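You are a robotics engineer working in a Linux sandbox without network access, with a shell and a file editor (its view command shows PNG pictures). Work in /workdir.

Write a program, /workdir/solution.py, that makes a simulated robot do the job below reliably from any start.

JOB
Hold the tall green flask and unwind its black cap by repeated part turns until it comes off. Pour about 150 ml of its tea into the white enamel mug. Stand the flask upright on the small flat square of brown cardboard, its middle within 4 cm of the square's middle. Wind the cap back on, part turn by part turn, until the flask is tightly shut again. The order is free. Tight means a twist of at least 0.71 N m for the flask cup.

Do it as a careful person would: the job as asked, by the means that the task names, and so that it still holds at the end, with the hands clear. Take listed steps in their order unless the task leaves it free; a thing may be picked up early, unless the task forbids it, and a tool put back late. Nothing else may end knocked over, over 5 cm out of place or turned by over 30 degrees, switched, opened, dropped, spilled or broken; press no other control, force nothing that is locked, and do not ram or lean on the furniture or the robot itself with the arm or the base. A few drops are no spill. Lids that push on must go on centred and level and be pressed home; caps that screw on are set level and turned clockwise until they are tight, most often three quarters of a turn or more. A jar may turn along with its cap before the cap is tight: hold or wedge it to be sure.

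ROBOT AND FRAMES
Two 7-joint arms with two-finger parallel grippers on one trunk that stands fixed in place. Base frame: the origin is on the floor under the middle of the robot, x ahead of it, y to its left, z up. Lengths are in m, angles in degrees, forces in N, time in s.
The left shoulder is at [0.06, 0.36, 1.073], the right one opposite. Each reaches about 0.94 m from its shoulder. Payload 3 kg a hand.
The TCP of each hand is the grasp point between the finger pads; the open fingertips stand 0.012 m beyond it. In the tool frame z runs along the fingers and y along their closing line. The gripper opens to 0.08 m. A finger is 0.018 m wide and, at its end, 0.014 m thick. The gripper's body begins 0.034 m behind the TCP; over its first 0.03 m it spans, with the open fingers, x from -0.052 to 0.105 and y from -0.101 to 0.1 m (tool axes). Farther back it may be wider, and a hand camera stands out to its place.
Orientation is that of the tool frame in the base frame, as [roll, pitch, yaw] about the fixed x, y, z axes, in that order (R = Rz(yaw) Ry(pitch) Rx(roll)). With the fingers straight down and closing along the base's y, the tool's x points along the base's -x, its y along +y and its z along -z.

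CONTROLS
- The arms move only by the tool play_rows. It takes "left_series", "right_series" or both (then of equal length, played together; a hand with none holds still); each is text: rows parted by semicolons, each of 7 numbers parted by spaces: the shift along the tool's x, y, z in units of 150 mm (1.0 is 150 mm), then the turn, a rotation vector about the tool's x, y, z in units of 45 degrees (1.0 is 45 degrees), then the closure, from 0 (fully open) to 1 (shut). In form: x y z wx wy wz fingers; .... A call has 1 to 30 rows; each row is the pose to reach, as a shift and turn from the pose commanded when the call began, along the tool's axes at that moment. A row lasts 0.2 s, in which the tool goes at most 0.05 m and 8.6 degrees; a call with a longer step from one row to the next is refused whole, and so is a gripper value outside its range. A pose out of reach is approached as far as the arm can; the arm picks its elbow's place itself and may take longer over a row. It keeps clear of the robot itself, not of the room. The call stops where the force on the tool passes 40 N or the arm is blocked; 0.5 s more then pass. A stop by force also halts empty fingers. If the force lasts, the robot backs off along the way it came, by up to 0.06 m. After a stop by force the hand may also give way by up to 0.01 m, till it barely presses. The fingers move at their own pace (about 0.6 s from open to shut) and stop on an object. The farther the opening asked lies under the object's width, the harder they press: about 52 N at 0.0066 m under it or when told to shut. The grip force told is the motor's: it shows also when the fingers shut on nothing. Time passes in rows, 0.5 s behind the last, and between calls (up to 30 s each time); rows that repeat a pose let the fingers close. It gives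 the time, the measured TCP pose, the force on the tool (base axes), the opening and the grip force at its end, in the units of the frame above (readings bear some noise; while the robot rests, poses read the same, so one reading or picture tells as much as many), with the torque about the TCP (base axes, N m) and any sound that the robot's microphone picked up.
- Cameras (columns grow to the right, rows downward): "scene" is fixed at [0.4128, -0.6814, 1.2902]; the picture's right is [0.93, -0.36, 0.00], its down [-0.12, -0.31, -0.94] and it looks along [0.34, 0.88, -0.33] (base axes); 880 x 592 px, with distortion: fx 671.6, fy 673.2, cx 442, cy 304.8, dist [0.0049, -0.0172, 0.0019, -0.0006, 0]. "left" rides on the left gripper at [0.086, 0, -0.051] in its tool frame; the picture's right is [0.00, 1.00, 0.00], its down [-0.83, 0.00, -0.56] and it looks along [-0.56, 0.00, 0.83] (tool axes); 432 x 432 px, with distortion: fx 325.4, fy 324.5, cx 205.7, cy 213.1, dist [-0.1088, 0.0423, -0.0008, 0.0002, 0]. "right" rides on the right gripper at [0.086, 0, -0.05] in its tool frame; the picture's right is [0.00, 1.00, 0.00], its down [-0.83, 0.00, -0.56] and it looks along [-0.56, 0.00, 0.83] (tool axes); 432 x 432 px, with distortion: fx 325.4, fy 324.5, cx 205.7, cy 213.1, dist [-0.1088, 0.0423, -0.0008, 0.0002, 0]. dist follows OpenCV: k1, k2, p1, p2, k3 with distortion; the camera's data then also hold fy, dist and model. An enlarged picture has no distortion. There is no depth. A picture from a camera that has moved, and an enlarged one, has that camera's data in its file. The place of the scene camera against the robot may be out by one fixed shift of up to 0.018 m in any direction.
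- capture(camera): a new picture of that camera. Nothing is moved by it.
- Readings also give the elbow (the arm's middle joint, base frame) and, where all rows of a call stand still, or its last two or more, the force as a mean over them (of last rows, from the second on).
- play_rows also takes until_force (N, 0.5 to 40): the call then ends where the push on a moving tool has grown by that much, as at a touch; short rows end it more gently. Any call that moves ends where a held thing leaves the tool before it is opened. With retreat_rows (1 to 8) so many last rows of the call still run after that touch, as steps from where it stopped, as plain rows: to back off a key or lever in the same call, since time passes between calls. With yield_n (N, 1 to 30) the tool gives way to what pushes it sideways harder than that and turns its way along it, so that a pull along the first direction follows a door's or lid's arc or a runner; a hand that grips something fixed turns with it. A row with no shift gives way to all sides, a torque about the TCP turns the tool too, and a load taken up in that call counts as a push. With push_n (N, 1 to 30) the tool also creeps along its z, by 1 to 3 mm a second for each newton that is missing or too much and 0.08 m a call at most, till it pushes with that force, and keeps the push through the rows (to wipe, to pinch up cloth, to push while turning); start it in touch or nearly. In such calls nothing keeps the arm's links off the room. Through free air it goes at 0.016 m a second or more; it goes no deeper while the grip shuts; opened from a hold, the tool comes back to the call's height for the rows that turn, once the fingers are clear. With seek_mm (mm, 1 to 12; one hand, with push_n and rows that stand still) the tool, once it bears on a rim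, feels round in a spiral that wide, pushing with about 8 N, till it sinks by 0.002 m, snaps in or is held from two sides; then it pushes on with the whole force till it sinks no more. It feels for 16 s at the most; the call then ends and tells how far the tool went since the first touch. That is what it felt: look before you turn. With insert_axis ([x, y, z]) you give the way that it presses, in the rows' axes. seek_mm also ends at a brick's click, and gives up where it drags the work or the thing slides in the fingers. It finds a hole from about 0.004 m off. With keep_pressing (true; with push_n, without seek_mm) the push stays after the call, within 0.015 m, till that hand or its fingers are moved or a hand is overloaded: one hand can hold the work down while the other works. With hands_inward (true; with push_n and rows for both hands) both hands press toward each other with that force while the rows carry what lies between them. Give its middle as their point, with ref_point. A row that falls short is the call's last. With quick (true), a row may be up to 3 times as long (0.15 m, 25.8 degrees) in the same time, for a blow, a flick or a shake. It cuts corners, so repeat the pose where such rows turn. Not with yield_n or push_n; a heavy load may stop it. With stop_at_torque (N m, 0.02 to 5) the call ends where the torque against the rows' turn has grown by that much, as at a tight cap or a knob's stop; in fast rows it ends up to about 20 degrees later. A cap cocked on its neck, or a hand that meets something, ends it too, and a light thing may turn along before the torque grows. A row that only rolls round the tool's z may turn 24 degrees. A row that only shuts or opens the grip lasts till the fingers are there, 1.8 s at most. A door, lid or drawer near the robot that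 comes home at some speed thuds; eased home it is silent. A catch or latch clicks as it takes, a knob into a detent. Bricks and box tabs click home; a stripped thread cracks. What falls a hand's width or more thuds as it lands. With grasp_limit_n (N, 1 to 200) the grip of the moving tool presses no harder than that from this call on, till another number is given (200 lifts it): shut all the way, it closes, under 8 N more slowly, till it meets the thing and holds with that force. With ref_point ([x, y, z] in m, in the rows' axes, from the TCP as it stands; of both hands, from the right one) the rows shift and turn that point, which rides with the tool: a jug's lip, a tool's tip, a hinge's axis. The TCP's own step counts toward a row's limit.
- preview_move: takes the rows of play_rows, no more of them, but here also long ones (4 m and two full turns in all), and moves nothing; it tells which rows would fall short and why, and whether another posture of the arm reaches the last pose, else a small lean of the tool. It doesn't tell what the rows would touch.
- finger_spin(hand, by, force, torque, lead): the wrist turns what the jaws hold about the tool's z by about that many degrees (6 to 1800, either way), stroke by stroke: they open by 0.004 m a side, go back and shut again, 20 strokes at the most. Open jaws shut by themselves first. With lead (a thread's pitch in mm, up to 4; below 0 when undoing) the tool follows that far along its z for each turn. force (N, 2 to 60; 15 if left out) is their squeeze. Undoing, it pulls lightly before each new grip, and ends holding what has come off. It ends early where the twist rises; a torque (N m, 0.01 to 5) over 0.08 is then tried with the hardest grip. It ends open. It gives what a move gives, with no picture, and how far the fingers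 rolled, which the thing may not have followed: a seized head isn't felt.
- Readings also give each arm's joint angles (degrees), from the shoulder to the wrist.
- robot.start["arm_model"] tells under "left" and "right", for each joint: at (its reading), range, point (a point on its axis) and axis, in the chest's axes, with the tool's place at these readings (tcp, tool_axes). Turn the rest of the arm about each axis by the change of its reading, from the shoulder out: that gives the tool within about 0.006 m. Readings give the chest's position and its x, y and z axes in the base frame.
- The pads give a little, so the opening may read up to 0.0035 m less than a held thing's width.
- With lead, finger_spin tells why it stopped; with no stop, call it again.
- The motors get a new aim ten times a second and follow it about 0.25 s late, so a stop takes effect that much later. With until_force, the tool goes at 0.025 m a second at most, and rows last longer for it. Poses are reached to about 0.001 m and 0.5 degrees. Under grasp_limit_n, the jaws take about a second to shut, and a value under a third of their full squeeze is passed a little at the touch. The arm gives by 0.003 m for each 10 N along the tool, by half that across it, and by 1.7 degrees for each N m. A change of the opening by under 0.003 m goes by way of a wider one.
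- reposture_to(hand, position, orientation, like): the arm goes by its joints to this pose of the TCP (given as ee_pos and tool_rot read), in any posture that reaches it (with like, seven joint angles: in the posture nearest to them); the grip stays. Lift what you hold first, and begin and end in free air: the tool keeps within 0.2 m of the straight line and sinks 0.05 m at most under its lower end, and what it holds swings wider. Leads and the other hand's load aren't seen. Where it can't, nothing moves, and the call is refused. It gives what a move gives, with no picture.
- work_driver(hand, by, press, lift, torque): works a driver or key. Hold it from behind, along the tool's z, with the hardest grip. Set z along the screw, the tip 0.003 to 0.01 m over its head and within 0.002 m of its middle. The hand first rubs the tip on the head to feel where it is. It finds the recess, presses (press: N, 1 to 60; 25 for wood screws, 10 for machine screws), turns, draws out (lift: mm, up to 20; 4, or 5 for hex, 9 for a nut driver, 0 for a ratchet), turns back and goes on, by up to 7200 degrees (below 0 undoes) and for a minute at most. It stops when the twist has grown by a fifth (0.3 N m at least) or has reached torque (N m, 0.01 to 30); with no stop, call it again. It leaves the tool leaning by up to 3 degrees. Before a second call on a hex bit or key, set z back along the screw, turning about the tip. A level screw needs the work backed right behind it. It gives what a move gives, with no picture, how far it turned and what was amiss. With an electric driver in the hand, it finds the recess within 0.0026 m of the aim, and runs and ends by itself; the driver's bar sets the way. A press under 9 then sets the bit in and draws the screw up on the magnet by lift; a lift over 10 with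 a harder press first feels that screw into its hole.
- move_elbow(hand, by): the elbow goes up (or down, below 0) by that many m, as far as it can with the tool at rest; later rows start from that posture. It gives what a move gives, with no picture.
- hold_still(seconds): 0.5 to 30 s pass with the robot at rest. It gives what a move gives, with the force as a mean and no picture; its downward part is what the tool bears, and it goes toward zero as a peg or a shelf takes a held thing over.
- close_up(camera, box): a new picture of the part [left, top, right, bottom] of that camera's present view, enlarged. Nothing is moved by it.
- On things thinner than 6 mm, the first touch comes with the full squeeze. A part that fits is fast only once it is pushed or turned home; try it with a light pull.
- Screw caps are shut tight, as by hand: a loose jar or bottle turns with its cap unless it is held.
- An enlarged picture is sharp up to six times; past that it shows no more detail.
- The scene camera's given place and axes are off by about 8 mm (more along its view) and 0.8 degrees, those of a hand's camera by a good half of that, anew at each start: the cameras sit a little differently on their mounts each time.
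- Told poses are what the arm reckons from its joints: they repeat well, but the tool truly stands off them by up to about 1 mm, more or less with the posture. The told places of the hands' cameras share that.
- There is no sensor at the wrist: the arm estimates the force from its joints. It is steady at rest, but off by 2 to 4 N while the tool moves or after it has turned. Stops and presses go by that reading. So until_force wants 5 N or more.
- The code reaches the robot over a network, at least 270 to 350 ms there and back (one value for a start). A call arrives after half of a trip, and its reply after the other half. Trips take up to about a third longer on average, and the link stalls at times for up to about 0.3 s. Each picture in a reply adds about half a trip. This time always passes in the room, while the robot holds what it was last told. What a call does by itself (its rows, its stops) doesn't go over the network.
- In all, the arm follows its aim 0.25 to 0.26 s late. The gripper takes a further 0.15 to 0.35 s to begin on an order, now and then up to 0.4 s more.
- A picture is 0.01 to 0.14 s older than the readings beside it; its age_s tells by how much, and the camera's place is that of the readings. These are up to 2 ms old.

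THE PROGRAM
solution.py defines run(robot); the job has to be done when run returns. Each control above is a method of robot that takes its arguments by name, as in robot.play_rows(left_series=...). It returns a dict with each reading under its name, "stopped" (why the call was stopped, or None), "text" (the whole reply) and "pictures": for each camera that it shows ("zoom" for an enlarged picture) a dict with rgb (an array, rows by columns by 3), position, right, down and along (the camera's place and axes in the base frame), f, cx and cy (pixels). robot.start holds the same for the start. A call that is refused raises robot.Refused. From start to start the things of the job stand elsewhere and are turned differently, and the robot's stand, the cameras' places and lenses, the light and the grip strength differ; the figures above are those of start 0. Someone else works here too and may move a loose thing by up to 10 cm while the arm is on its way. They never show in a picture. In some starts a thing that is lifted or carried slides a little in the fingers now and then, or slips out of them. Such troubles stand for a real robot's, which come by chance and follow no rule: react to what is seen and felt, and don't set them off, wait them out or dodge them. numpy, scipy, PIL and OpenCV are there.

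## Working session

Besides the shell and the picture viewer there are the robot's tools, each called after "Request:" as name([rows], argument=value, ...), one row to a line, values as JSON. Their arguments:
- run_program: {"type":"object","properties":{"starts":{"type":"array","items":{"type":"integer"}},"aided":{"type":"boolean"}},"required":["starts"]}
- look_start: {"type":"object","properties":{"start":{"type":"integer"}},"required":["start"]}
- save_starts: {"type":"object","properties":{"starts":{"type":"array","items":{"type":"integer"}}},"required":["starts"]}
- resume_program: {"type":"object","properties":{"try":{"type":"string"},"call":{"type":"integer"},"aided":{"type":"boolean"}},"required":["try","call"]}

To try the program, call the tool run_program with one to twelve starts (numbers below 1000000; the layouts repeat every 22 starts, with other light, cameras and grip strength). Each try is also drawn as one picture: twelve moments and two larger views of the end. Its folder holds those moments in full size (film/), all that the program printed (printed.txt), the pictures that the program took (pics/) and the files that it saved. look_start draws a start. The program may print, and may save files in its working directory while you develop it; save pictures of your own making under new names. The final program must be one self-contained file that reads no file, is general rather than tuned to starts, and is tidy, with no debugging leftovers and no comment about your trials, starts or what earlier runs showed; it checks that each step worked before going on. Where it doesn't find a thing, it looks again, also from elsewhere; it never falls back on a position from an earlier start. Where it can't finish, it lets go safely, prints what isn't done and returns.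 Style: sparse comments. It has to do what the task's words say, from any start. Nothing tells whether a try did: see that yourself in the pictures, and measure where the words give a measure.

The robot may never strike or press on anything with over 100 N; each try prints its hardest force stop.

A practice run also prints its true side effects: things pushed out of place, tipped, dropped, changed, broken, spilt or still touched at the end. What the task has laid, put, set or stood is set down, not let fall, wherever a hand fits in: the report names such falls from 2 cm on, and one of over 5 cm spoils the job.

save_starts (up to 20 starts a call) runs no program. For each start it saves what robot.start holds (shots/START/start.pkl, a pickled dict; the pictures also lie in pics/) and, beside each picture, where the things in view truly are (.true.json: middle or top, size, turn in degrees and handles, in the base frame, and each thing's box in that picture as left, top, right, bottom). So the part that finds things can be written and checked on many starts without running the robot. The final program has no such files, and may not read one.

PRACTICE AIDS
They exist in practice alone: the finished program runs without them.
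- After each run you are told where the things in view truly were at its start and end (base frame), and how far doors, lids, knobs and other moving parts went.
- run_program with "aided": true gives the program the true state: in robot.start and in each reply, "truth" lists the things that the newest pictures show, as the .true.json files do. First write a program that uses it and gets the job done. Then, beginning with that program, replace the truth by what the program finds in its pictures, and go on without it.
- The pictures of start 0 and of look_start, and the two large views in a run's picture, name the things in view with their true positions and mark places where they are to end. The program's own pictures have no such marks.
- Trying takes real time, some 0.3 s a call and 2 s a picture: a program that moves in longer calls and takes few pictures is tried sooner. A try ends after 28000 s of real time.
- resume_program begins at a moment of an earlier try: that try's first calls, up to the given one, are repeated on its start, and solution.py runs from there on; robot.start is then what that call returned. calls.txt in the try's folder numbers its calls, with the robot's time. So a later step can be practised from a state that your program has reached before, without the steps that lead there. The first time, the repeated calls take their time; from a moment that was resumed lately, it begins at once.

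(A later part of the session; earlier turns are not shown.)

Request:
run_program(starts=[0,1,2,3,4,5,6,8,9,10,12,20], aided=true)

```text
start 0: the program ran to its end; ended at 81 s after 41 calls; force stops 0; side effects: flask is still touched; picture: runs/019_start0/film.png
truly, at the start (base frame, m): vacuum flask middle [0.843, 0.012, 0.926], turned -85.0 degrees; enamel mug middle [0.863, -0.085, 0.841], turned 0.0 degrees; cardboard scrap middle [0.708, -0.076, 0.802], turned -62.0 degrees; flask cup middle [0.843, 0.012, 1.032], turned -85.0 degrees
truly, at the end (base frame, m): vacuum flask middle [0.692, -0.069, 0.933], turned -79.0 degrees; enamel mug middle [0.863, -0.085, 0.841], turned 0.0 degrees; cardboard scrap middle [0.707, -0.075, 0.802], turned -62.0 degrees; grey tongue panel middle [0.749, -0.19, 0.801], its own corners [[0.82, -0.216, 0.801], [0.82, -0.164, 0.801], [0.691, -0.156, 0.801], [0.691, -0.224, 0.801]], 100% lying open; grey tongue panel middle [0.75, -0.285, 0.801], its own corners [[0.822, -0.304, 0.801], [0.817, -0.252, 0.801], [0.688, -0.258, 0.801], [0.695, -0.325, 0.801]], 100% lying open; lot card middle [0.91, -0.15, 0.8], turned -90.0 degrees; flask cup middle [0.82, 0.245, 0.837], turned -23.0 degrees; grey tongue panel middle [0.75, -0.38, 0.801], its own corners [[0.824, -0.391, 0.801], [0.813, -0.34, 0.801], [0.685, -0.36, 0.801], [0.699, -0.425, 0.801]], 100% lying open; open plastic bag middle [0.833, 0.225, 0.821]; middle top drawer middle [0.834, 0.09, 0.664], slid to 0.0 (shut 0.0, open 0.33); rubber stamp middle [1.03, -0.195, 0.839], turned -90.0 degrees; kitchen scale middle [0.81, 0.43, 0.809], turned -90.0 degrees; right top drawer middle [0.835, -0.33, 0.664], slid to 0.0 (shut 0.0, open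 0.33); ink pad middle [1.01, -0.31, 0.808], turned 0.0 degrees
truly, parts that move: middle top drawer slides from 0 (shut) to 330 (open) mm: 0 at the start, 0 to 0 on the way, 0 at the end; right top drawer slides from 0 (shut) to 330 (open) mm: 0 at the start, 0 to 0 on the way, 0 at the end; kitchen scale tare button slides from 0 (shut) to 2 (open) mm: -0 at the start, -0 to -0 on the way, -0 at the end

start 1: the program ran to its end; ended at 74 s after 35 calls; force stops 0; side effects: flask is still touched; picture: runs/019_start1/film.png
truly, at the start (base frame, m): vacuum flask middle [0.633, -0.114, 0.926], turned 175.0 degrees; enamel mug middle [0.813, -0.135, 0.841], turned 0.0 degrees; cardboard scrap middle [0.858, -0.018, 0.802], turned 8.0 degrees; flask cup middle [0.633, -0.114, 1.032], turned 175.0 degrees
truly, at the end (base frame, m): vacuum flask middle [0.631, -0.109, 0.927], turned -173.0 degrees; enamel mug middle [0.813, -0.135, 0.841], turned 0.0 degrees; cardboard scrap middle [0.858, -0.018, 0.802], turned 8.0 degrees; grey tongue panel middle [0.699, -0.24, 0.801], its own corners [[0.77, -0.266, 0.801], [0.77, -0.214, 0.801], [0.641, -0.206, 0.801], [0.641, -0.274, 0.801]], 100% lying open; grey tongue panel middle [0.7, -0.335, 0.801], its own corners [[0.772, -0.354, 0.801], [0.767, -0.302, 0.801], [0.638, -0.308, 0.801], [0.645, -0.375, 0.801]], 100% lying open; lot card middle [0.86, -0.2, 0.8], turned -90.0 degrees; grey tongue panel middle [0.7, -0.43, 0.801], its own corners [[0.774, -0.441, 0.801], [0.763, -0.39, 0.801], [0.635, -0.41, 0.801], [0.649, -0.475, 0.801]], 100% lying open; open plastic bag middle [0.788, 0.18, 0.822]; middle top drawer middle [0.784, 0.04, 0.664], slid to 0.0 (shut 0.0, open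 0.33); flask cup middle [0.807, 0.187, 0.834], turned -168.0 degrees; rubber stamp middle [0.98, -0.245, 0.839], turned -90.0 degrees; kitchen scale middle [0.76, 0.38, 0.809], turned -90.0 degrees; right top drawer middle [0.785, -0.38, 0.664], slid to 0.0 (shut 0.0, open 0.33); ink pad middle [0.96, -0.36, 0.808], turned 0.0 degrees
truly, parts that move: right top drawer slides from 0 (shut) to 330 (open) mm: 0 at the start, 0 to 0 on the way, 0 at the end; middle top drawer slides from 0 (shut) to 330 (open) mm: 0 at the start, 0 to 0 on the way, 0 at the end; kitchen scale tare button slides from 0 (shut) to 2 (open) mm: -0 at the start, -0 to -0 on the way, -0 at the end

start 2: the program ran to its end; ended at 78 s after 41 calls; force stops 0; side effects: flask is still touched; picture: runs/019_start2/film.png
truly, at the start (base frame, m): vacuum flask middle [0.837, -0.026, 0.926], turned -177.0 degrees; enamel mug middle [0.813, -0.135, 0.841], turned 0.0 degrees; cardboard scrap middle [0.665, -0.103, 0.802], turned 130.0 degrees; flask cup middle [0.837, -0.026, 1.032], turned -177.0 degrees; kitchen scale tare button middle [0.674, 0.325, 0.819], slid to -0.0 (shut 0.0, open 0.002); open plastic bag middle [0.777, 0.167, 0.824]
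truly, at the end (base frame, m): vacuum flask middle [0.659, -0.098, 0.932], turned -174.0 degrees; enamel mug middle [0.813, -0.135, 0.841], turned 0.0 degrees; cardboard scrap middle [0.667, -0.103, 0.802], turned 130.0 degrees; grey tongue panel middle [0.699, -0.24, 0.801], its own corners [[0.77, -0.266, 0.801], [0.77, -0.214, 0.801], [0.641, -0.206, 0.801], [0.641, -0.274, 0.801]], 100% lying open; lot card middle [0.86, -0.2, 0.8], turned -90.0 degrees; grey tongue panel middle [0.7, -0.335, 0.801], its own corners [[0.772, -0.354, 0.801], [0.767, -0.302, 0.801], [0.638, -0.308, 0.801], [0.645, -0.375, 0.801]], 100% lying open; kitchen scale tare button middle [0.674, 0.325, 0.819], slid to -0.0 (shut 0.0, open 0.002); open plastic bag middle [0.785, 0.189, 0.822]; middle top drawer middle [0.784, 0.04, 0.664], slid to 0.0 (shut 0.0, open 0.33); grey tongue panel middle [0.7, -0.43, 0.801], its own corners [[0.774, -0.441, 0.801], [0.763, -0.39, 0.801], [0.635, -0.41, 0.801], [0.649, -0.475, 0.801]], 100% lying open; rubber stamp middle [0.98, -0.245, 0.839], turned -90.0 degrees; kitchen scale middle [0.76, 0.38, 0.809], turned -90.0 degrees; flask cup middle [0.851, 0.237, 0.834], turned 57.0 degrees; ink pad middle [0.96, -0.36, 0.808], turned 0.0 degrees; clipboard middle [1.07, -0.04, 0.809], turned 0.0 degrees
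truly, parts that move: kitchen scale tare button slides from 0 (shut) to 2 (open) mm: -0 at the start, -0 to -0 on the way, -0 at the end; middle top drawer slides from 0 (shut) to 330 (open) mm: 0 at the start, 0 to 0 on the way, 0 at the end; right top drawer slides from 0 (shut) to 330 (open) mm: 0 at the start, 0 to 0 on the way, 0 at the end

start 3: the program ran to its end; ended at 82 s after 41 calls; force stops 0; side effects: flask is still touched; picture: runs/019_start3/film.png
truly, at the start (base frame, m): vacuum flask middle [0.854, 0.015, 0.926], turned -96.0 degrees; enamel mug middle [0.863, -0.135, 0.841], turned 0.0 degrees; cardboard scrap middle [0.695, -0.079, 0.802], turned 151.0 degrees; flask cup middle [0.854, 0.015, 1.032], turned -96.0 degrees; kitchen scale tare button middle [0.724, 0.325, 0.819], slid to -0.0 (shut 0.0, open 0.002); open plastic bag middle [0.827, 0.167, 0.824]
truly, at the end (base frame, m): vacuum flask middle [0.684, -0.07, 0.933], turned -93.0 degrees; enamel mug middle [0.863, -0.135, 0.841], turned 0.0 degrees; cardboard scrap middle [0.696, -0.079, 0.802], turned 151.0 degrees; flask cup middle [0.67, -0.05, 1.079], turned -39.0 degrees; grey tongue panel middle [0.749, -0.24, 0.801], its own corners [[0.82, -0.266, 0.801], [0.82, -0.214, 0.801], [0.691, -0.206, 0.801], [0.691, -0.274, 0.801]], 100% lying open; lot card middle [0.91, -0.2, 0.8], turned -90.0 degrees; open plastic bag middle [0.827, 0.167, 0.824]; grey tongue panel middle [0.75, -0.335, 0.801], its own corners [[0.822, -0.354, 0.801], [0.817, -0.302, 0.801], [0.688, -0.308, 0.801], [0.695, -0.375, 0.801]], 100% lying open; middle top drawer middle [0.834, 0.04, 0.664], slid to 0.0 (shut 0.0, open 0.33); kitchen scale middle [0.81,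 0.38, 0.809], turned -90.0 degrees; grey tongue panel middle [0.75, -0.43, 0.801], its own corners [[0.824, -0.441, 0.801], [0.813, -0.39, 0.801], [0.685, -0.41, 0.801], [0.699, -0.475, 0.801]], 100% lying open; rubber stamp middle [1.03, -0.245, 0.839], turned -90.0 degrees
truly, parts that move: kitchen scale tare button slides from 0 (shut) to 2 (open) mm: -0 at the start, -0 to -0 on the way, -0 at the end; middle top drawer slides from 0 (shut) to 330 (open) mm: 0 at the start, 0 to 0 on the way, 0 at the end; right top drawer slides from 0 (shut) to 330 (open) mm: 0 at the start, 0 to 0 on the way, 0 at the end

start 4: the program ran to its end; ended at 44 s after 24 calls; force stops 0; side effects: flask is still touched; flask/cap is still touched; picture: runs/019_start4/film.png
truly, at the start (base frame, m): vacuum flask middle [0.775, -0.006, 0.926], turned -35.0 degrees; enamel mug middle [0.763, -0.135, 0.841], turned 0.0 degrees; cardboard scrap middle [0.596, -0.115, 0.802], turned 151.0 degrees; flask cup middle [0.775, -0.006, 1.032], turned -36.0 degrees; open plastic bag middle [0.727, 0.167, 0.824]
truly, at the end (base frame, m): vacuum flask middle [0.595, -0.119, 0.93], turned -40.0 degrees; enamel mug middle [0.763, -0.135, 0.841], turned 0.0 degrees; cardboard scrap middle [0.596, -0.115, 0.802], turned 151.0 degrees; flask cup middle [0.595, -0.118, 1.036], turned -40.0 degrees; grey tongue panel middle [0.649, -0.24, 0.801], its own corners [[0.72, -0.266, 0.801], [0.72, -0.214, 0.801], [0.591, -0.206, 0.801], [0.591, -0.274, 0.801]], 100% lying open; grey tongue panel middle [0.65, -0.335, 0.801], its own corners [[0.722, -0.354, 0.801], [0.717, -0.302, 0.801], [0.588, -0.308, 0.801], [0.595, -0.375, 0.801]], 100% lying open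; lot card middle [0.81, -0.2, 0.8], turned -90.0 degrees; open plastic bag middle [0.727, 0.167, 0.824]; grey tongue panel middle [0.65, -0.43, 0.801], its own corners [[0.724, -0.441, 0.801], [0.713, -0.39, 0.801], [0.585, -0.41, 0.801], [0.599, -0.475, 0.801]], 100% lying open; middle top drawer middle [0.734, 0.04, 0.664], slid to 0.0 (shut 0.0, open 0.33); rubber stamp middle [0.93, -0.245, 0.839], turned -90.0 degrees; right top drawer middle [0.735, -0.38, 0.664], slid to 0.0 (shut 0.0, open 0.33); ink pad middle [0.91, -0.36, 0.808], turned 0.0 degrees
truly, parts that move: middle top drawer slides from 0 (shut) to 330 (open) mm: 0 at the start, 0 to 0 on the way, 0 at the end; right top drawer slides from 0 (shut) to 330 (open) mm: 0 at the start, 0 to 0 on the way, 0 at the end; kitchen scale tare button slides from 0 (shut) to 2 (open) mm: -0 at the start, -0 to -0 on the way, -0 at the end

start 5: the program ran to its end; ended at 80 s after 41 calls; force stops 0; side effects: flask is still touched; picture: runs/019_start5/film.png
truly, at the start (base frame, m): vacuum flask middle [0.749, -0.032, 0.926], turned -79.0 degrees; enamel mug middle [0.763, -0.185, 0.841], turned 0.0 degrees; cardboard scrap middle [0.624, -0.145, 0.802], turned 42.0 degrees; flask cup middle [0.749, -0.032, 1.032], turned -80.0 degrees; grey tongue panel middle [0.649, -0.29, 0.801], its own corners [[0.72, -0.316, 0.801], [0.72, -0.264, 0.801], [0.591, -0.256, 0.801], [0.591, -0.324, 0.801]], 100% lying open; grey tongue panel middle [0.65, -0.385, 0.801], its own corners [[0.722, -0.404, 0.801], [0.717, -0.352, 0.801], [0.588, -0.358, 0.801], [0.595, -0.425, 0.801]], 100% lying open; grey tongue panel middle [0.65, -0.48, 0.801], its own corners [[0.724, -0.491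, 0.801], [0.713, -0.44, 0.801], [0.585, -0.46, 0.801], [0.599, -0.525, 0.801]], 100% lying open; lot card middle [0.81, -0.25, 0.8], turned -90.0 degrees
truly, at the end (base frame, m): vacuum flask middle [0.617, -0.137, 0.932], turned -72.0 degrees; enamel mug middle [0.763, -0.185, 0.841], turned 0.0 degrees; cardboard scrap middle [0.628, -0.145, 0.802], turned 42.0 degrees; grey tongue panel middle [0.649, -0.29, 0.801], its own corners [[0.72, -0.316, 0.801], [0.72, -0.264, 0.801], [0.591, -0.256, 0.801], [0.591, -0.324, 0.801]], 100% lying open; lot card middle [0.81, -0.25, 0.8], turned -90.0 degrees; grey tongue panel middle [0.65, -0.385, 0.801], its own corners [[0.722, -0.404, 0.801], [0.717, -0.352, 0.801], [0.588, -0.358, 0.801], [0.595, -0.425, 0.801]], 100% lying open; open plastic bag middle [0.744, 0.128, 0.821]; middle top drawer middle [0.734, -0.01, 0.664], slid to 0.0 (shut 0.0, open 0.33); kitchen scale tare button middle [0.624, 0.275, 0.819], slid to -0.0 (shut 0.0, open 0.002); flask cup middle [0.797, 0.15, 0.837], turned -159.0 degrees; grey tongue panel middle [0.65, -0.48, 0.801], its own corners [[0.724, -0.491, 0.801], [0.713, -0.44, 0.801], [0.585, -0.46, 0.801], [0.599, -0.525, 0.801]], 100% lying open; rubber stamp middle [0.93, -0.295, 0.839], turned -90.0 degrees; kitchen scale middle [0.71, 0.33, 0.809], turned -90.0 degrees; ink pad middle [0.91, -0.41, 0.808], turned 0.0 degrees; clipboard middle [1.02, -0.09, 0.809], turned 0.0 degrees
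truly, parts that move: middle top drawer slides from 0 (shut) to 330 (open) mm: 0 at the start, 0 to 0 on the way, 0 at the end; right top drawer slides from 0 (shut) to 330 (open) mm: 0 at the start, 0 to 0 on the way, 0 at the end; kitchen scale tare button slides from 0 (shut) to 2 (open) mm: -0 at the start, -0 to -0 on the way, -0 at the end

start 6: the program ran to its end; ended at 80 s after 39 calls; force stops 0; side effects: flask is still touched; picture: runs/019_start6/film.png
truly, at the start (base frame, m): vacuum flask middle [0.9, -0.005, 0.926], turned 133.0 degrees; enamel mug middle [0.863, -0.135, 0.841], turned 0.0 degrees; cardboard scrap middle [0.771, -0.019, 0.802], turned 145.0 degrees
truly, at the end (base frame, m): vacuum flask middle [0.748, -0.011, 0.933], turned 145.0 degrees; enamel mug middle [0.863, -0.135, 0.841], turned 0.0 degrees; cardboard scrap middle [0.771, -0.018, 0.802], turned 144.0 degrees; open plastic bag middle [0.834, 0.171, 0.821]; grey tongue panel middle [0.749, -0.24, 0.801], its own corners [[0.82, -0.266, 0.801], [0.82, -0.214, 0.801], [0.691, -0.206, 0.801], [0.691, -0.274, 0.801]], 100% lying open; flask cup middle [0.862, 0.217, 0.837], turned -179.0 degrees; lot card middle [0.91, -0.2, 0.8], turned -90.0 degrees; kitchen scale tare button middle [0.724, 0.325, 0.819], slid to -0.0 (shut 0.0, open 0.002); kitchen scale middle [0.81, 0.38, 0.809], turned -90.0 degrees; grey tongue panel middle [0.75, -0.335, 0.801], its own corners [[0.822, -0.354, 0.801], [0.817, -0.302, 0.801], [0.688, -0.308, 0.801], [0.695, -0.375, 0.801]], 100% lying open; marker pen middle [1.05, 0.2, 0.809], turned 80.0 degrees; clipboard middle [1.12, -0.04, 0.809], turned 0.0 degrees; rubber band middle [0.75, 0.601, 0.801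]; grey tongue panel middle [0.75, -0.43, 0.801], its own corners [[0.824, -0.441, 0.801], [0.813, -0.39, 0.801], [0.685, -0.41, 0.801], [0.699, -0.475, 0.801]], 100% lying open; rubber band middle [0.819, 0.6, 0.801]
truly, parts that move: middle top drawer slides from 0 (shut) to 330 (open) mm: 0 at the start, 0 to 0 on the way, 0 at the end; right top drawer slides from 0 (shut) to 330 (open) mm: 0 at the start, 0 to 0 on the way, 0 at the end; kitchen scale tare button slides from 0 (shut) to 2 (open) mm: -0 at the start, -0 to -0 on the way, -0 at the end

start 8: the program ran to its end; ended at 81 s after 41 calls; force stops 0; side effects: flask is still touched; picture: runs/019_start8/film.png
truly, at the start (base frame, m): vacuum flask middle [0.774, -0.071, 0.926], turned -76.0 degrees; enamel mug middle [0.763, -0.185, 0.841], turned 0.0 degrees; cardboard scrap middle [0.608, -0.143, 0.802], turned 23.0 degrees; flask cup middle [0.774, -0.071, 1.032], turned -76.0 degrees
truly, at the end (base frame, m): vacuum flask middle [0.605, -0.138, 0.931], turned -71.0 degrees; enamel mug middle [0.763, -0.185, 0.841], turned 0.0 degrees; cardboard scrap middle [0.61, -0.142, 0.802], turned 23.0 degrees; grey tongue panel middle [0.649, -0.29, 0.801], its own corners [[0.72, -0.316, 0.801], [0.72, -0.264, 0.801], [0.591, -0.256, 0.801], [0.591, -0.324, 0.801]], 100% lying open; lot card middle [0.81, -0.25, 0.8], turned -90.0 degrees; grey tongue panel middle [0.65, -0.385, 0.801], its own corners [[0.722, -0.404, 0.801], [0.717, -0.352, 0.801], [0.588, -0.358, 0.801], [0.595, -0.425, 0.801]], 100% lying open; open plastic bag middle [0.739, 0.137, 0.821]; middle top drawer middle [0.734, -0.01, 0.664], slid to 0.0 (shut 0.0, open 0.33); flask cup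 middle [0.744, 0.208, 0.837], turned 105.0 degrees; grey tongue panel middle [0.65, -0.48, 0.801], its own corners [[0.724, -0.491, 0.801], [0.713, -0.44, 0.801], [0.585, -0.46, 0.801], [0.599, -0.525, 0.801]], 100% lying open; kitchen scale middle [0.71, 0.33, 0.809], turned -90.0 degrees; rubber stamp middle [0.93, -0.295, 0.839], turned -90.0 degrees; ink pad middle [0.91, -0.41, 0.808], turned 0.0 degrees; clipboard middle [1.02, -0.09, 0.809], turned 0.0 degrees
truly, parts that move: middle top drawer slides from 0 (shut) to 330 (open) mm: 0 at the start, 0 to 0 on the way, 0 at the end; right top drawer slides from 0 (shut) to 330 (open) mm: 0 at the start, 0 to 0 on the way, 0 at the end; kitchen scale tare button slides from 0 (shut) to 2 (open) mm: -0 at the start, -0 to -0 on the way, -0 at the end

start 9: the program ran to its end; ended at 82 s after 42 calls; force stops 0; side effects: flask is still touched; picture: runs/019_start9/film.png
truly, at the start (base frame, m): vacuum flask middle [0.623, -0.123, 0.926], turned 151.0 degrees; enamel mug middle [0.763, -0.135, 0.841], turned 0.0 degrees; cardboard scrap middle [0.649, 0.0, 0.802], turned 103.0 degrees; flask cup middle [0.623, -0.123, 1.032], turned 151.0 degrees; open plastic bag middle [0.727, 0.167, 0.824]; kitchen scale tare button middle [0.624, 0.325, 0.819], slid to -0.0 (shut 0.0, open 0.002)
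truly, at the end (base frame, m): vacuum flask middle [0.649, -0.004, 0.93], turned 167.0 degrees; enamel mug middle [0.763, -0.135, 0.841], turned 0.0 degrees; cardboard scrap middle [0.649, 0.002, 0.802], turned 104.0 degrees; flask cup middle [0.649, -0.004, 1.04], turned -167.0 degrees; open plastic bag middle [0.727, 0.167, 0.824]; grey tongue panel middle [0.649, -0.24, 0.801], its own corners [[0.72, -0.266, 0.801], [0.72, -0.214, 0.801], [0.591, -0.206, 0.801], [0.591, -0.274, 0.801]], 100% lying open; lot card middle [0.81, -0.2, 0.8], turned -90.0 degrees; kitchen scale tare button middle [0.624, 0.325, 0.819], slid to -0.0 (shut 0.0, open 0.002); kitchen scale middle [0.71, 0.38, 0.809], turned -90.0 degrees; grey tongue panel middle [0.65, -0.335, 0.801], its own corners [[0.722, -0.354, 0.801], [0.717, -0.302, 0.801], [0.588, -0.308, 0.801], [0.595, -0.375, 0.801]], 100% lying open; rubber stamp middle [0.93, -0.245, 0.839], turned -90.0 degrees; marker pen middle [0.95, 0.2, 0.809], turned 80.0 degrees; clipboard middle [1.02, -0.04, 0.809], turned 0.0 degrees
truly, parts that move: kitchen scale tare button slides from 0 (shut) to 2 (open) mm: -0 at the start, -0 to -0 on the way, -0 at the end; right top drawer slides from 0 (shut) to 330 (open) mm: 0 at the start, 0 to 0 on the way, 0 at the end; middle top drawer slides from 0 (shut) to 330 (open) mm: 0 at the start, 0 to 0 on the way, 0 at the end

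start 10: the program ran to its end; ended at 77 s after 38 calls; force stops 0; side effects: flask is still touched; picture: runs/019_start10/film.png
truly, at the start (base frame, m): vacuum flask middle [0.779, -0.022, 0.926], turned -38.0 degrees; enamel mug middle [0.813, -0.135, 0.841], turned 0.0 degrees; cardboard scrap middle [0.654, -0.049, 0.802], turned -16.0 degrees; flask cup middle [0.779, -0.022, 1.032], turned -38.0 degrees; kitchen scale tare button middle [0.674, 0.325, 0.819], slid to -0.0 (shut 0.0, open 0.002)
truly, at the end (base frame, m): vacuum flask middle [0.658, -0.053, 0.93], turned -35.0 degrees; enamel mug middle [0.813, -0.135, 0.841], turned 0.0 degrees; cardboard scrap middle [0.653, -0.043, 0.802], turned -15.0 degrees; flask cup middle [0.825, 0.062, 0.837], turned -46.0 degrees; grey tongue panel middle [0.699, -0.24, 0.801], its own corners [[0.77, -0.266, 0.801], [0.77, -0.214, 0.801], [0.641, -0.206, 0.801], [0.641, -0.274, 0.801]], 100% lying open; open plastic bag middle [0.779, 0.165, 0.82]; lot card middle [0.86, -0.2, 0.8], turned -90.0 degrees; grey tongue panel middle [0.7, -0.335, 0.801], its own corners [[0.772, -0.354, 0.801], [0.767, -0.302, 0.801], [0.638, -0.308, 0.801], [0.645, -0.375, 0.801]], 100% lying open; kitchen scale tare button middle [0.674, 0.325, 0.819], slid to -0.0 (shut 0.0, open 0.002); kitchen scale middle [0.76, 0.38, 0.809], turned -90.0 degrees; grey tongue panel middle [0.7, -0.43, 0.801], its own corners [[0.774, -0.441, 0.801], [0.763, -0.39, 0.801], [0.635, -0.41, 0.801], [0.649, -0.475, 0.801]], 100% lying open; clipboard middle [1.07, -0.04, 0.809], turned 0.0 degrees
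truly, parts that move: kitchen scale tare button slides from 0 (shut) to 2 (open) mm: -0 at the start, -0 to -0 on the way, -0 at the end; middle top drawer slides from 0 (shut) to 330 (open) mm: 0 at the start, 0 to 0 on the way, 0 at the end; right top drawer slides from 0 (shut) to 330 (open) mm: 0 at the start, 0 to 0 on the way, 0 at the end

start 12: the program ran to its end; ended at 78 s after 38 calls; force stops 0; side effects: flask is still touched; picture: runs/019_start12/film.png
truly, at the start (base frame, m): vacuum flask middle [0.729, -0.058, 0.926], turned -15.0 degrees; enamel mug middle [0.763, -0.185, 0.841], turned 0.0 degrees; cardboard scrap middle [0.591, -0.118, 0.802], turned -116.0 degrees; flask cup middle [0.729, -0.058, 1.032], turned -15.0 degrees; kitchen scale tare button middle [0.624, 0.275, 0.819], slid to -0.0 (shut 0.0, open 0.002); open plastic bag middle [0.727, 0.117, 0.824]; kitchen scale middle [0.71, 0.33, 0.809], turned -90.0 degrees
truly, at the end (base frame, m): vacuum flask middle [0.593, -0.118, 0.931], turned -14.0 degrees; enamel mug middle [0.763, -0.185, 0.841], turned 0.0 degrees; cardboard scrap middle [0.591, -0.117, 0.802], turned -116.0 degrees; flask cup middle [0.639, -0.008, 0.833], turned -82.0 degrees; grey tongue panel middle [0.649, -0.29, 0.801], its own corners [[0.72, -0.316, 0.801], [0.72, -0.264, 0.801], [0.591, -0.256, 0.801], [0.591, -0.324, 0.801]], 100% lying open; lot card middle [0.81, -0.25, 0.8], turned -90.0 degrees; open plastic bag middle [0.728, 0.117, 0.824]; grey tongue panel middle [0.65, -0.385, 0.801], its own corners [[0.722, -0.404, 0.801], [0.717, -0.352, 0.801], [0.588, -0.358, 0.801], [0.595, -0.425, 0.801]], 100% lying open; kitchen scale tare button middle [0.624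, 0.275, 0.819], slid to -0.0 (shut 0.0, open 0.002); kitchen scale middle [0.71, 0.33, 0.809], turned -90.0 degrees; grey tongue panel middle [0.65, -0.48, 0.801], its own corners [[0.724, -0.491, 0.801], [0.713, -0.44, 0.801], [0.585, -0.46, 0.801], [0.599, -0.525, 0.801]], 100% lying open
truly, parts that move: kitchen scale tare button slides from 0 (shut) to 2 (open) mm: -0 at the start, -0 to -0 on the way, -0 at the end; middle top drawer slides from 0 (shut) to 330 (open) mm: 0 at the start, 0 to 0 on the way, 0 at the end; right top drawer slides from 0 (shut) to 330 (open) mm: 0 at the start, 0 to 0 on the way, 0 at the end

start 20: the program ran to its end; ended at 78 s after 39 calls; force stops 0; side effects: flask/cap on the floor; flask is still touched; picture: runs/019_start20/film.png
truly, at the start (base frame, m): vacuum flask middle [0.574, -0.466, 0.926], turned -151.0 degrees; enamel mug middle [0.515, -0.564, 0.841], turned -45.0 degrees; cardboard scrap middle [0.45, -0.411, 0.802], turned 144.0 degrees; flask cup middle [0.574, -0.466, 1.032], turned -151.0 degrees; grey tongue panel middle [0.36, -0.558, 0.801], its own corners [[0.392, -0.626, 0.801], [0.429, -0.59, 0.801], [0.343, -0.493, 0.801], [0.295, -0.54, 0.801]], 100% lying open
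truly, at the end (base frame, m): vacuum flask middle [0.438, -0.385, 0.936], turned -123.0 degrees; enamel mug middle [0.515, -0.564, 0.841], turned -45.0 degrees; cardboard scrap middle [0.45, -0.412, 0.802], turned 144.0 degrees; grey tongue panel middle [0.36, -0.558, 0.801], its own corners [[0.392, -0.626, 0.801], [0.429, -0.59, 0.801], [0.343, -0.493, 0.801], [0.295, -0.54, 0.801]], 100% lying open; open plastic bag middle [0.703, -0.325, 0.824]; lot card middle [0.502, -0.643, 0.8], turned -135.0 degrees; middle top drawer middle [0.618, -0.42, 0.664], slid to 0.0 (shut 0.0, open 0.33); rubber stamp middle [0.555, -0.76, 0.839], turned -135.0 degrees
truly, parts that move: middle top drawer slides from 0 (shut) to 330 (open) mm: 0 at the start, 0 to 0 on the way, 0 at the end; kitchen scale tare button slides from 0 (shut) to 2 (open) mm: -0 at the start, -0 to -0 on the way, -0 at the end
```

```bash
cd /workdir && for r in runs/019_start*; do echo "$r $(grep -h 'DROP ROW' $r/printed.txt) $(grep 'TRUE flask cup' $r/printed.txt | tail -1)"; done; tail -c 6000 runs/019_start4/printed.txt | grep -v '^ *$' | cut -c1-330 | tail -22; ls runs/019_start0/pics
```

```text
runs/019_start0 ## DROP ROW 1       TRUE flask cup [0.82, 0.245, 0.837] -23.0 90 
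runs/019_start1 ## DROP ROW 4       TRUE flask cup [0.807, 0.187, 0.834] -168.0 0 
runs/019_start10 ## DROP ROW 1       TRUE flask cup [0.825, 0.062, 0.837] -46.0 90 
runs/019_start12 ## DROP ROW 1       TRUE flask cup [0.639, -0.008, 0.833] -82.0 180 
runs/019_start2 ## DROP ROW 1       TRUE flask cup [0.851, 0.237, 0.834] 57.0 179 
runs/019_start20 ## DROP ROW 2       TRUE flask cup [0.419, -0.345, 1.117] -83.0 14 inhand [-0.1  1.2 10.5]
runs/019_start3 ## DROP ROW 1       TRUE flask cup [0.67, -0.05, 1.078] -39.0 26 
runs/019_start4        TRUE flask cup [0.595, -0.118, 1.036] -40.0 0 
runs/019_start5 ## DROP ROW 2       TRUE flask cup [0.797, 0.15, 0.837] -159.0 90 
runs/019_start6 ## DROP ROW 1       TRUE flask cup [0.862, 0.217, 0.837] -179.0 90 
runs/019_start8 ## DROP ROW 3       TRUE flask cup [0.744, 0.208, 0.837] 105.0 90 
runs/019_start9 ## DROP ROW 0       TRUE flask cup [0.649, -0.004, 1.04] -167.0 0 
21 capture {'camera': 'right'}
      TRUE flask cup [0.595, -0.118, 1.036] -40.0 0 
## held [45.2  1.7  5. ] 0.82 0.29
22 play_ro  L t40.3 [0.5956,-0.1213,1.1271] [-179.7,0.1,19.2] F[2.7,2.6,0.9] T[-0.25,0.77,0.45] gap 0.0800 0 q[26,36,25,62,-14,86,-112] | R F[2.0,1.1,-4.3] T[0.01,0.12,0.08] 0.0722
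23 play_ro  L t41.5 [0.5964,-0.1208,1.087] [179.8,-0.2,20.0] F[-0.6,1.1,1.9] T[-0.14,0.32,0.39] gap 0.0800 0 q[25,34,25,70,-14,78,-111] | R F[1.6,0.9,-4.7] T[-0.14,0.03,0.16] 0.0722
24 play_ro {'until_force': 10} L t43.7 [0.5959,-0.1215,1.0726] [-179.7,-0.2,19.4] F[1.3,1.1,-2.7] T[-0.33,0.09,0.01] gap 0.0800 0 q[25,35,25,71,-15,77,-112] | R F[0.8,1.2,-5.9] T[-0.22,0.06,-0.03] 0.0722
      STOPPED stopped in row 2 (left hand): the force on the tool changed by as much as was asked; the commanded pose now lies on the row's line, as far along as the tool got
      TEXT stopped in row 2 (left hand): the force on the tool changed by as much as was asked; the commanded pose now lies on the row's line, as far along as the tool got
      TRUE vacuum flask [0.595, -0.119, 0.931] -40.0 0 inhand [-21.2   0.2   5.9]
Traceback (most recent call last):
  File "solution.py", line 895, in run
    try: _run(Logged(robot))
         ~~~~^^^^^^^^^^^^^^^
  File "solution.py", line 901, in _run
    job = Job(robot); job.survey(); job.uncap()
                                    ~~~~~~~~~^^
  File "solution.py", line 679, in uncap
    left.move(self.cap_pose(0, SWING, *place), until_force=10)
    ~~~~~~~~~^^^^^^^^^^^^^^^^^^^^^^^^^^^^^^^^^^^^^^^^^^^^^^^^^
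  File "solution.py", line 442, in move
    raise Setback(f"the {self.name} arm stopped short ({self.stopped or 'out of reach'})")
<run_path>.Setback: the left arm stopped short (stopped in row 2 (left hand): the force on the tool changed by as much as was asked; the commanded pose now lies on the row's line, as far along as the tool got)
000_left.json
000_left.png
000_right.json
000_right.png
000_scene.json
000_scene.png
002_right.json
002_right.png
005_right.json
005_right.png
007_right.json
007_right.png
011_right.json
011_right.png
013_right.json
013_right.png
015_right.json
015_right.png
018_right.json
018_right.png
022_right.json
022_right.png
045_right.json
045_right.png
049_scene.json
049_scene.png
051_left.json
051_left.png
054_left.json
054_left.png
```

```bash
cd /workdir && cat dev/mont.py dev/ld.py; rm -f pics/a.png; python3 dev/mont.py pics/a.png 3 430 $(for s in 0 1 2 10 12 8; do ls runs/019_start$s/pics/*_scene.png | tail -1; done)
```

```text
import sys,glob
from PIL import Image,ImageDraw
out=sys.argv[1]; cols=int(sys.argv[2]); h=int(sys.argv[3]); fs=[]
for a in sys.argv[4:]: fs+=sorted(glob.glob(a))
ims=[Image.open(f).convert('RGB') for f in fs]
ims=[i.resize((round(i.width*h/i.height),h),Image.LANCZOS) for i in ims]
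for i,f in zip(ims,fs): ImageDraw.Draw(i).text((3,3),'/'.join(p for p in f.split('/')[-3:] if p not in('pics','runs','film')),fill=(255,255,0))
rows=[ims[i:i+cols] for i in range(0,len(ims),cols)]
W=Image.new('RGB',(max(sum(i.width for i in r) for r in rows),h*len(rows)))
for y,r in enumerate(rows):
    x=0
    for i in r: W.paste(i,(x,y*h)); x+=i.width
W.save(out); print(W.size)
import pickle,json,numpy as np
from scipy.spatial.transform import Rotation
np.set_printoptions(precision=2,suppress=True,linewidth=200)
def load(s):
    st=pickle.load(open(f'/workdir/shots/{s}/start.pkl','rb'));t={}
    for c in ['scene','left','right']:
        for th in json.load(open(f'/workdir/shots/{s}/pics/000_{c}.true.json'))['things']: t[th['name']]=th
    return st,t
def tool(st,h): return np.array(st[h+'_ee_pos']),Rotation.from_euler('xyz',st[h+'_tool_rot'],degrees=True).as_matrix()
from PIL import Image
def pic(path):
    path='/workdir/runs/'+path.replace('/','/pics/')
    d=json.load(open(path+'.json'));d['rgb']=np.array(Image.open(path+'.png').convert('RGB'));return d
import re,glob,os
def shots(run,cam):
    "captures of a hand camera in a run: (name, picture, tcp, axes, inhand truth)"
    names=sorted(os.path.basename(p)[:-4] for p in glob.glob(f'/workdir/runs/{run}/pics/*_{cam}.png'))[1:]
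    out=[];pose=None;tr=None
    for l in open(f'/workdir/runs/{run}/printed.txt'):
        m=re.search(r' %s t[\d.]+ (\[.*?\]) (\[.*?\])'%cam[0].upper(),l)
        if m: pose=np.array(eval(m[1])),Rotation.from_euler('xyz',eval(m[2]),degrees=True).as_matrix()
        if ('TRUE vacuum' if cam=='right' else 'TRUE flask cup') in l: tr=l.strip()[10:]
        if re.match(r"\d+ capture {'camera': '%s'"%cam,l):
            n=names[len(out)];out.append((n,pic(f'{run}/{n}'),*(pose or (None,None)),tr))
    return out
(1917, 860)
```

View /workdir/pics/a.png

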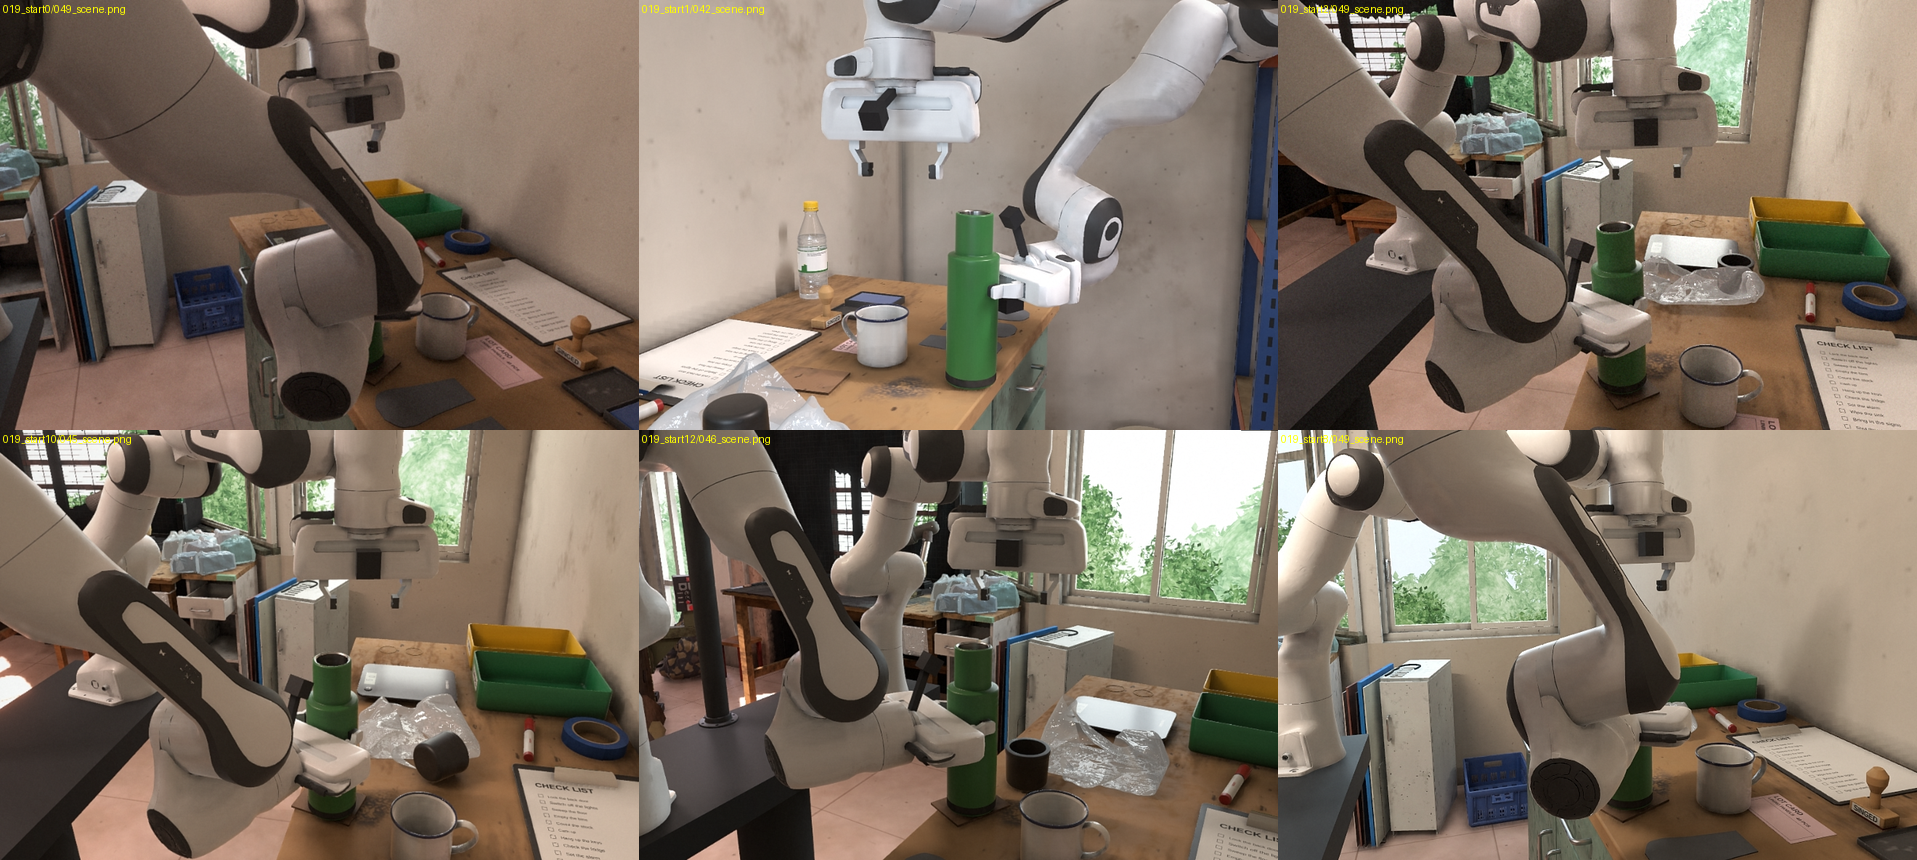

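```bash
cd /workdir && rm -f pics/a.png; python3 dev/mont.py pics/a.png 5 380 $(for s in 0 1 2 3 5 6 8 10 12 9; do ls runs/019_start$s/pics/*_left.png | tail -2; done)
```

```text
(1900, 1520)
```

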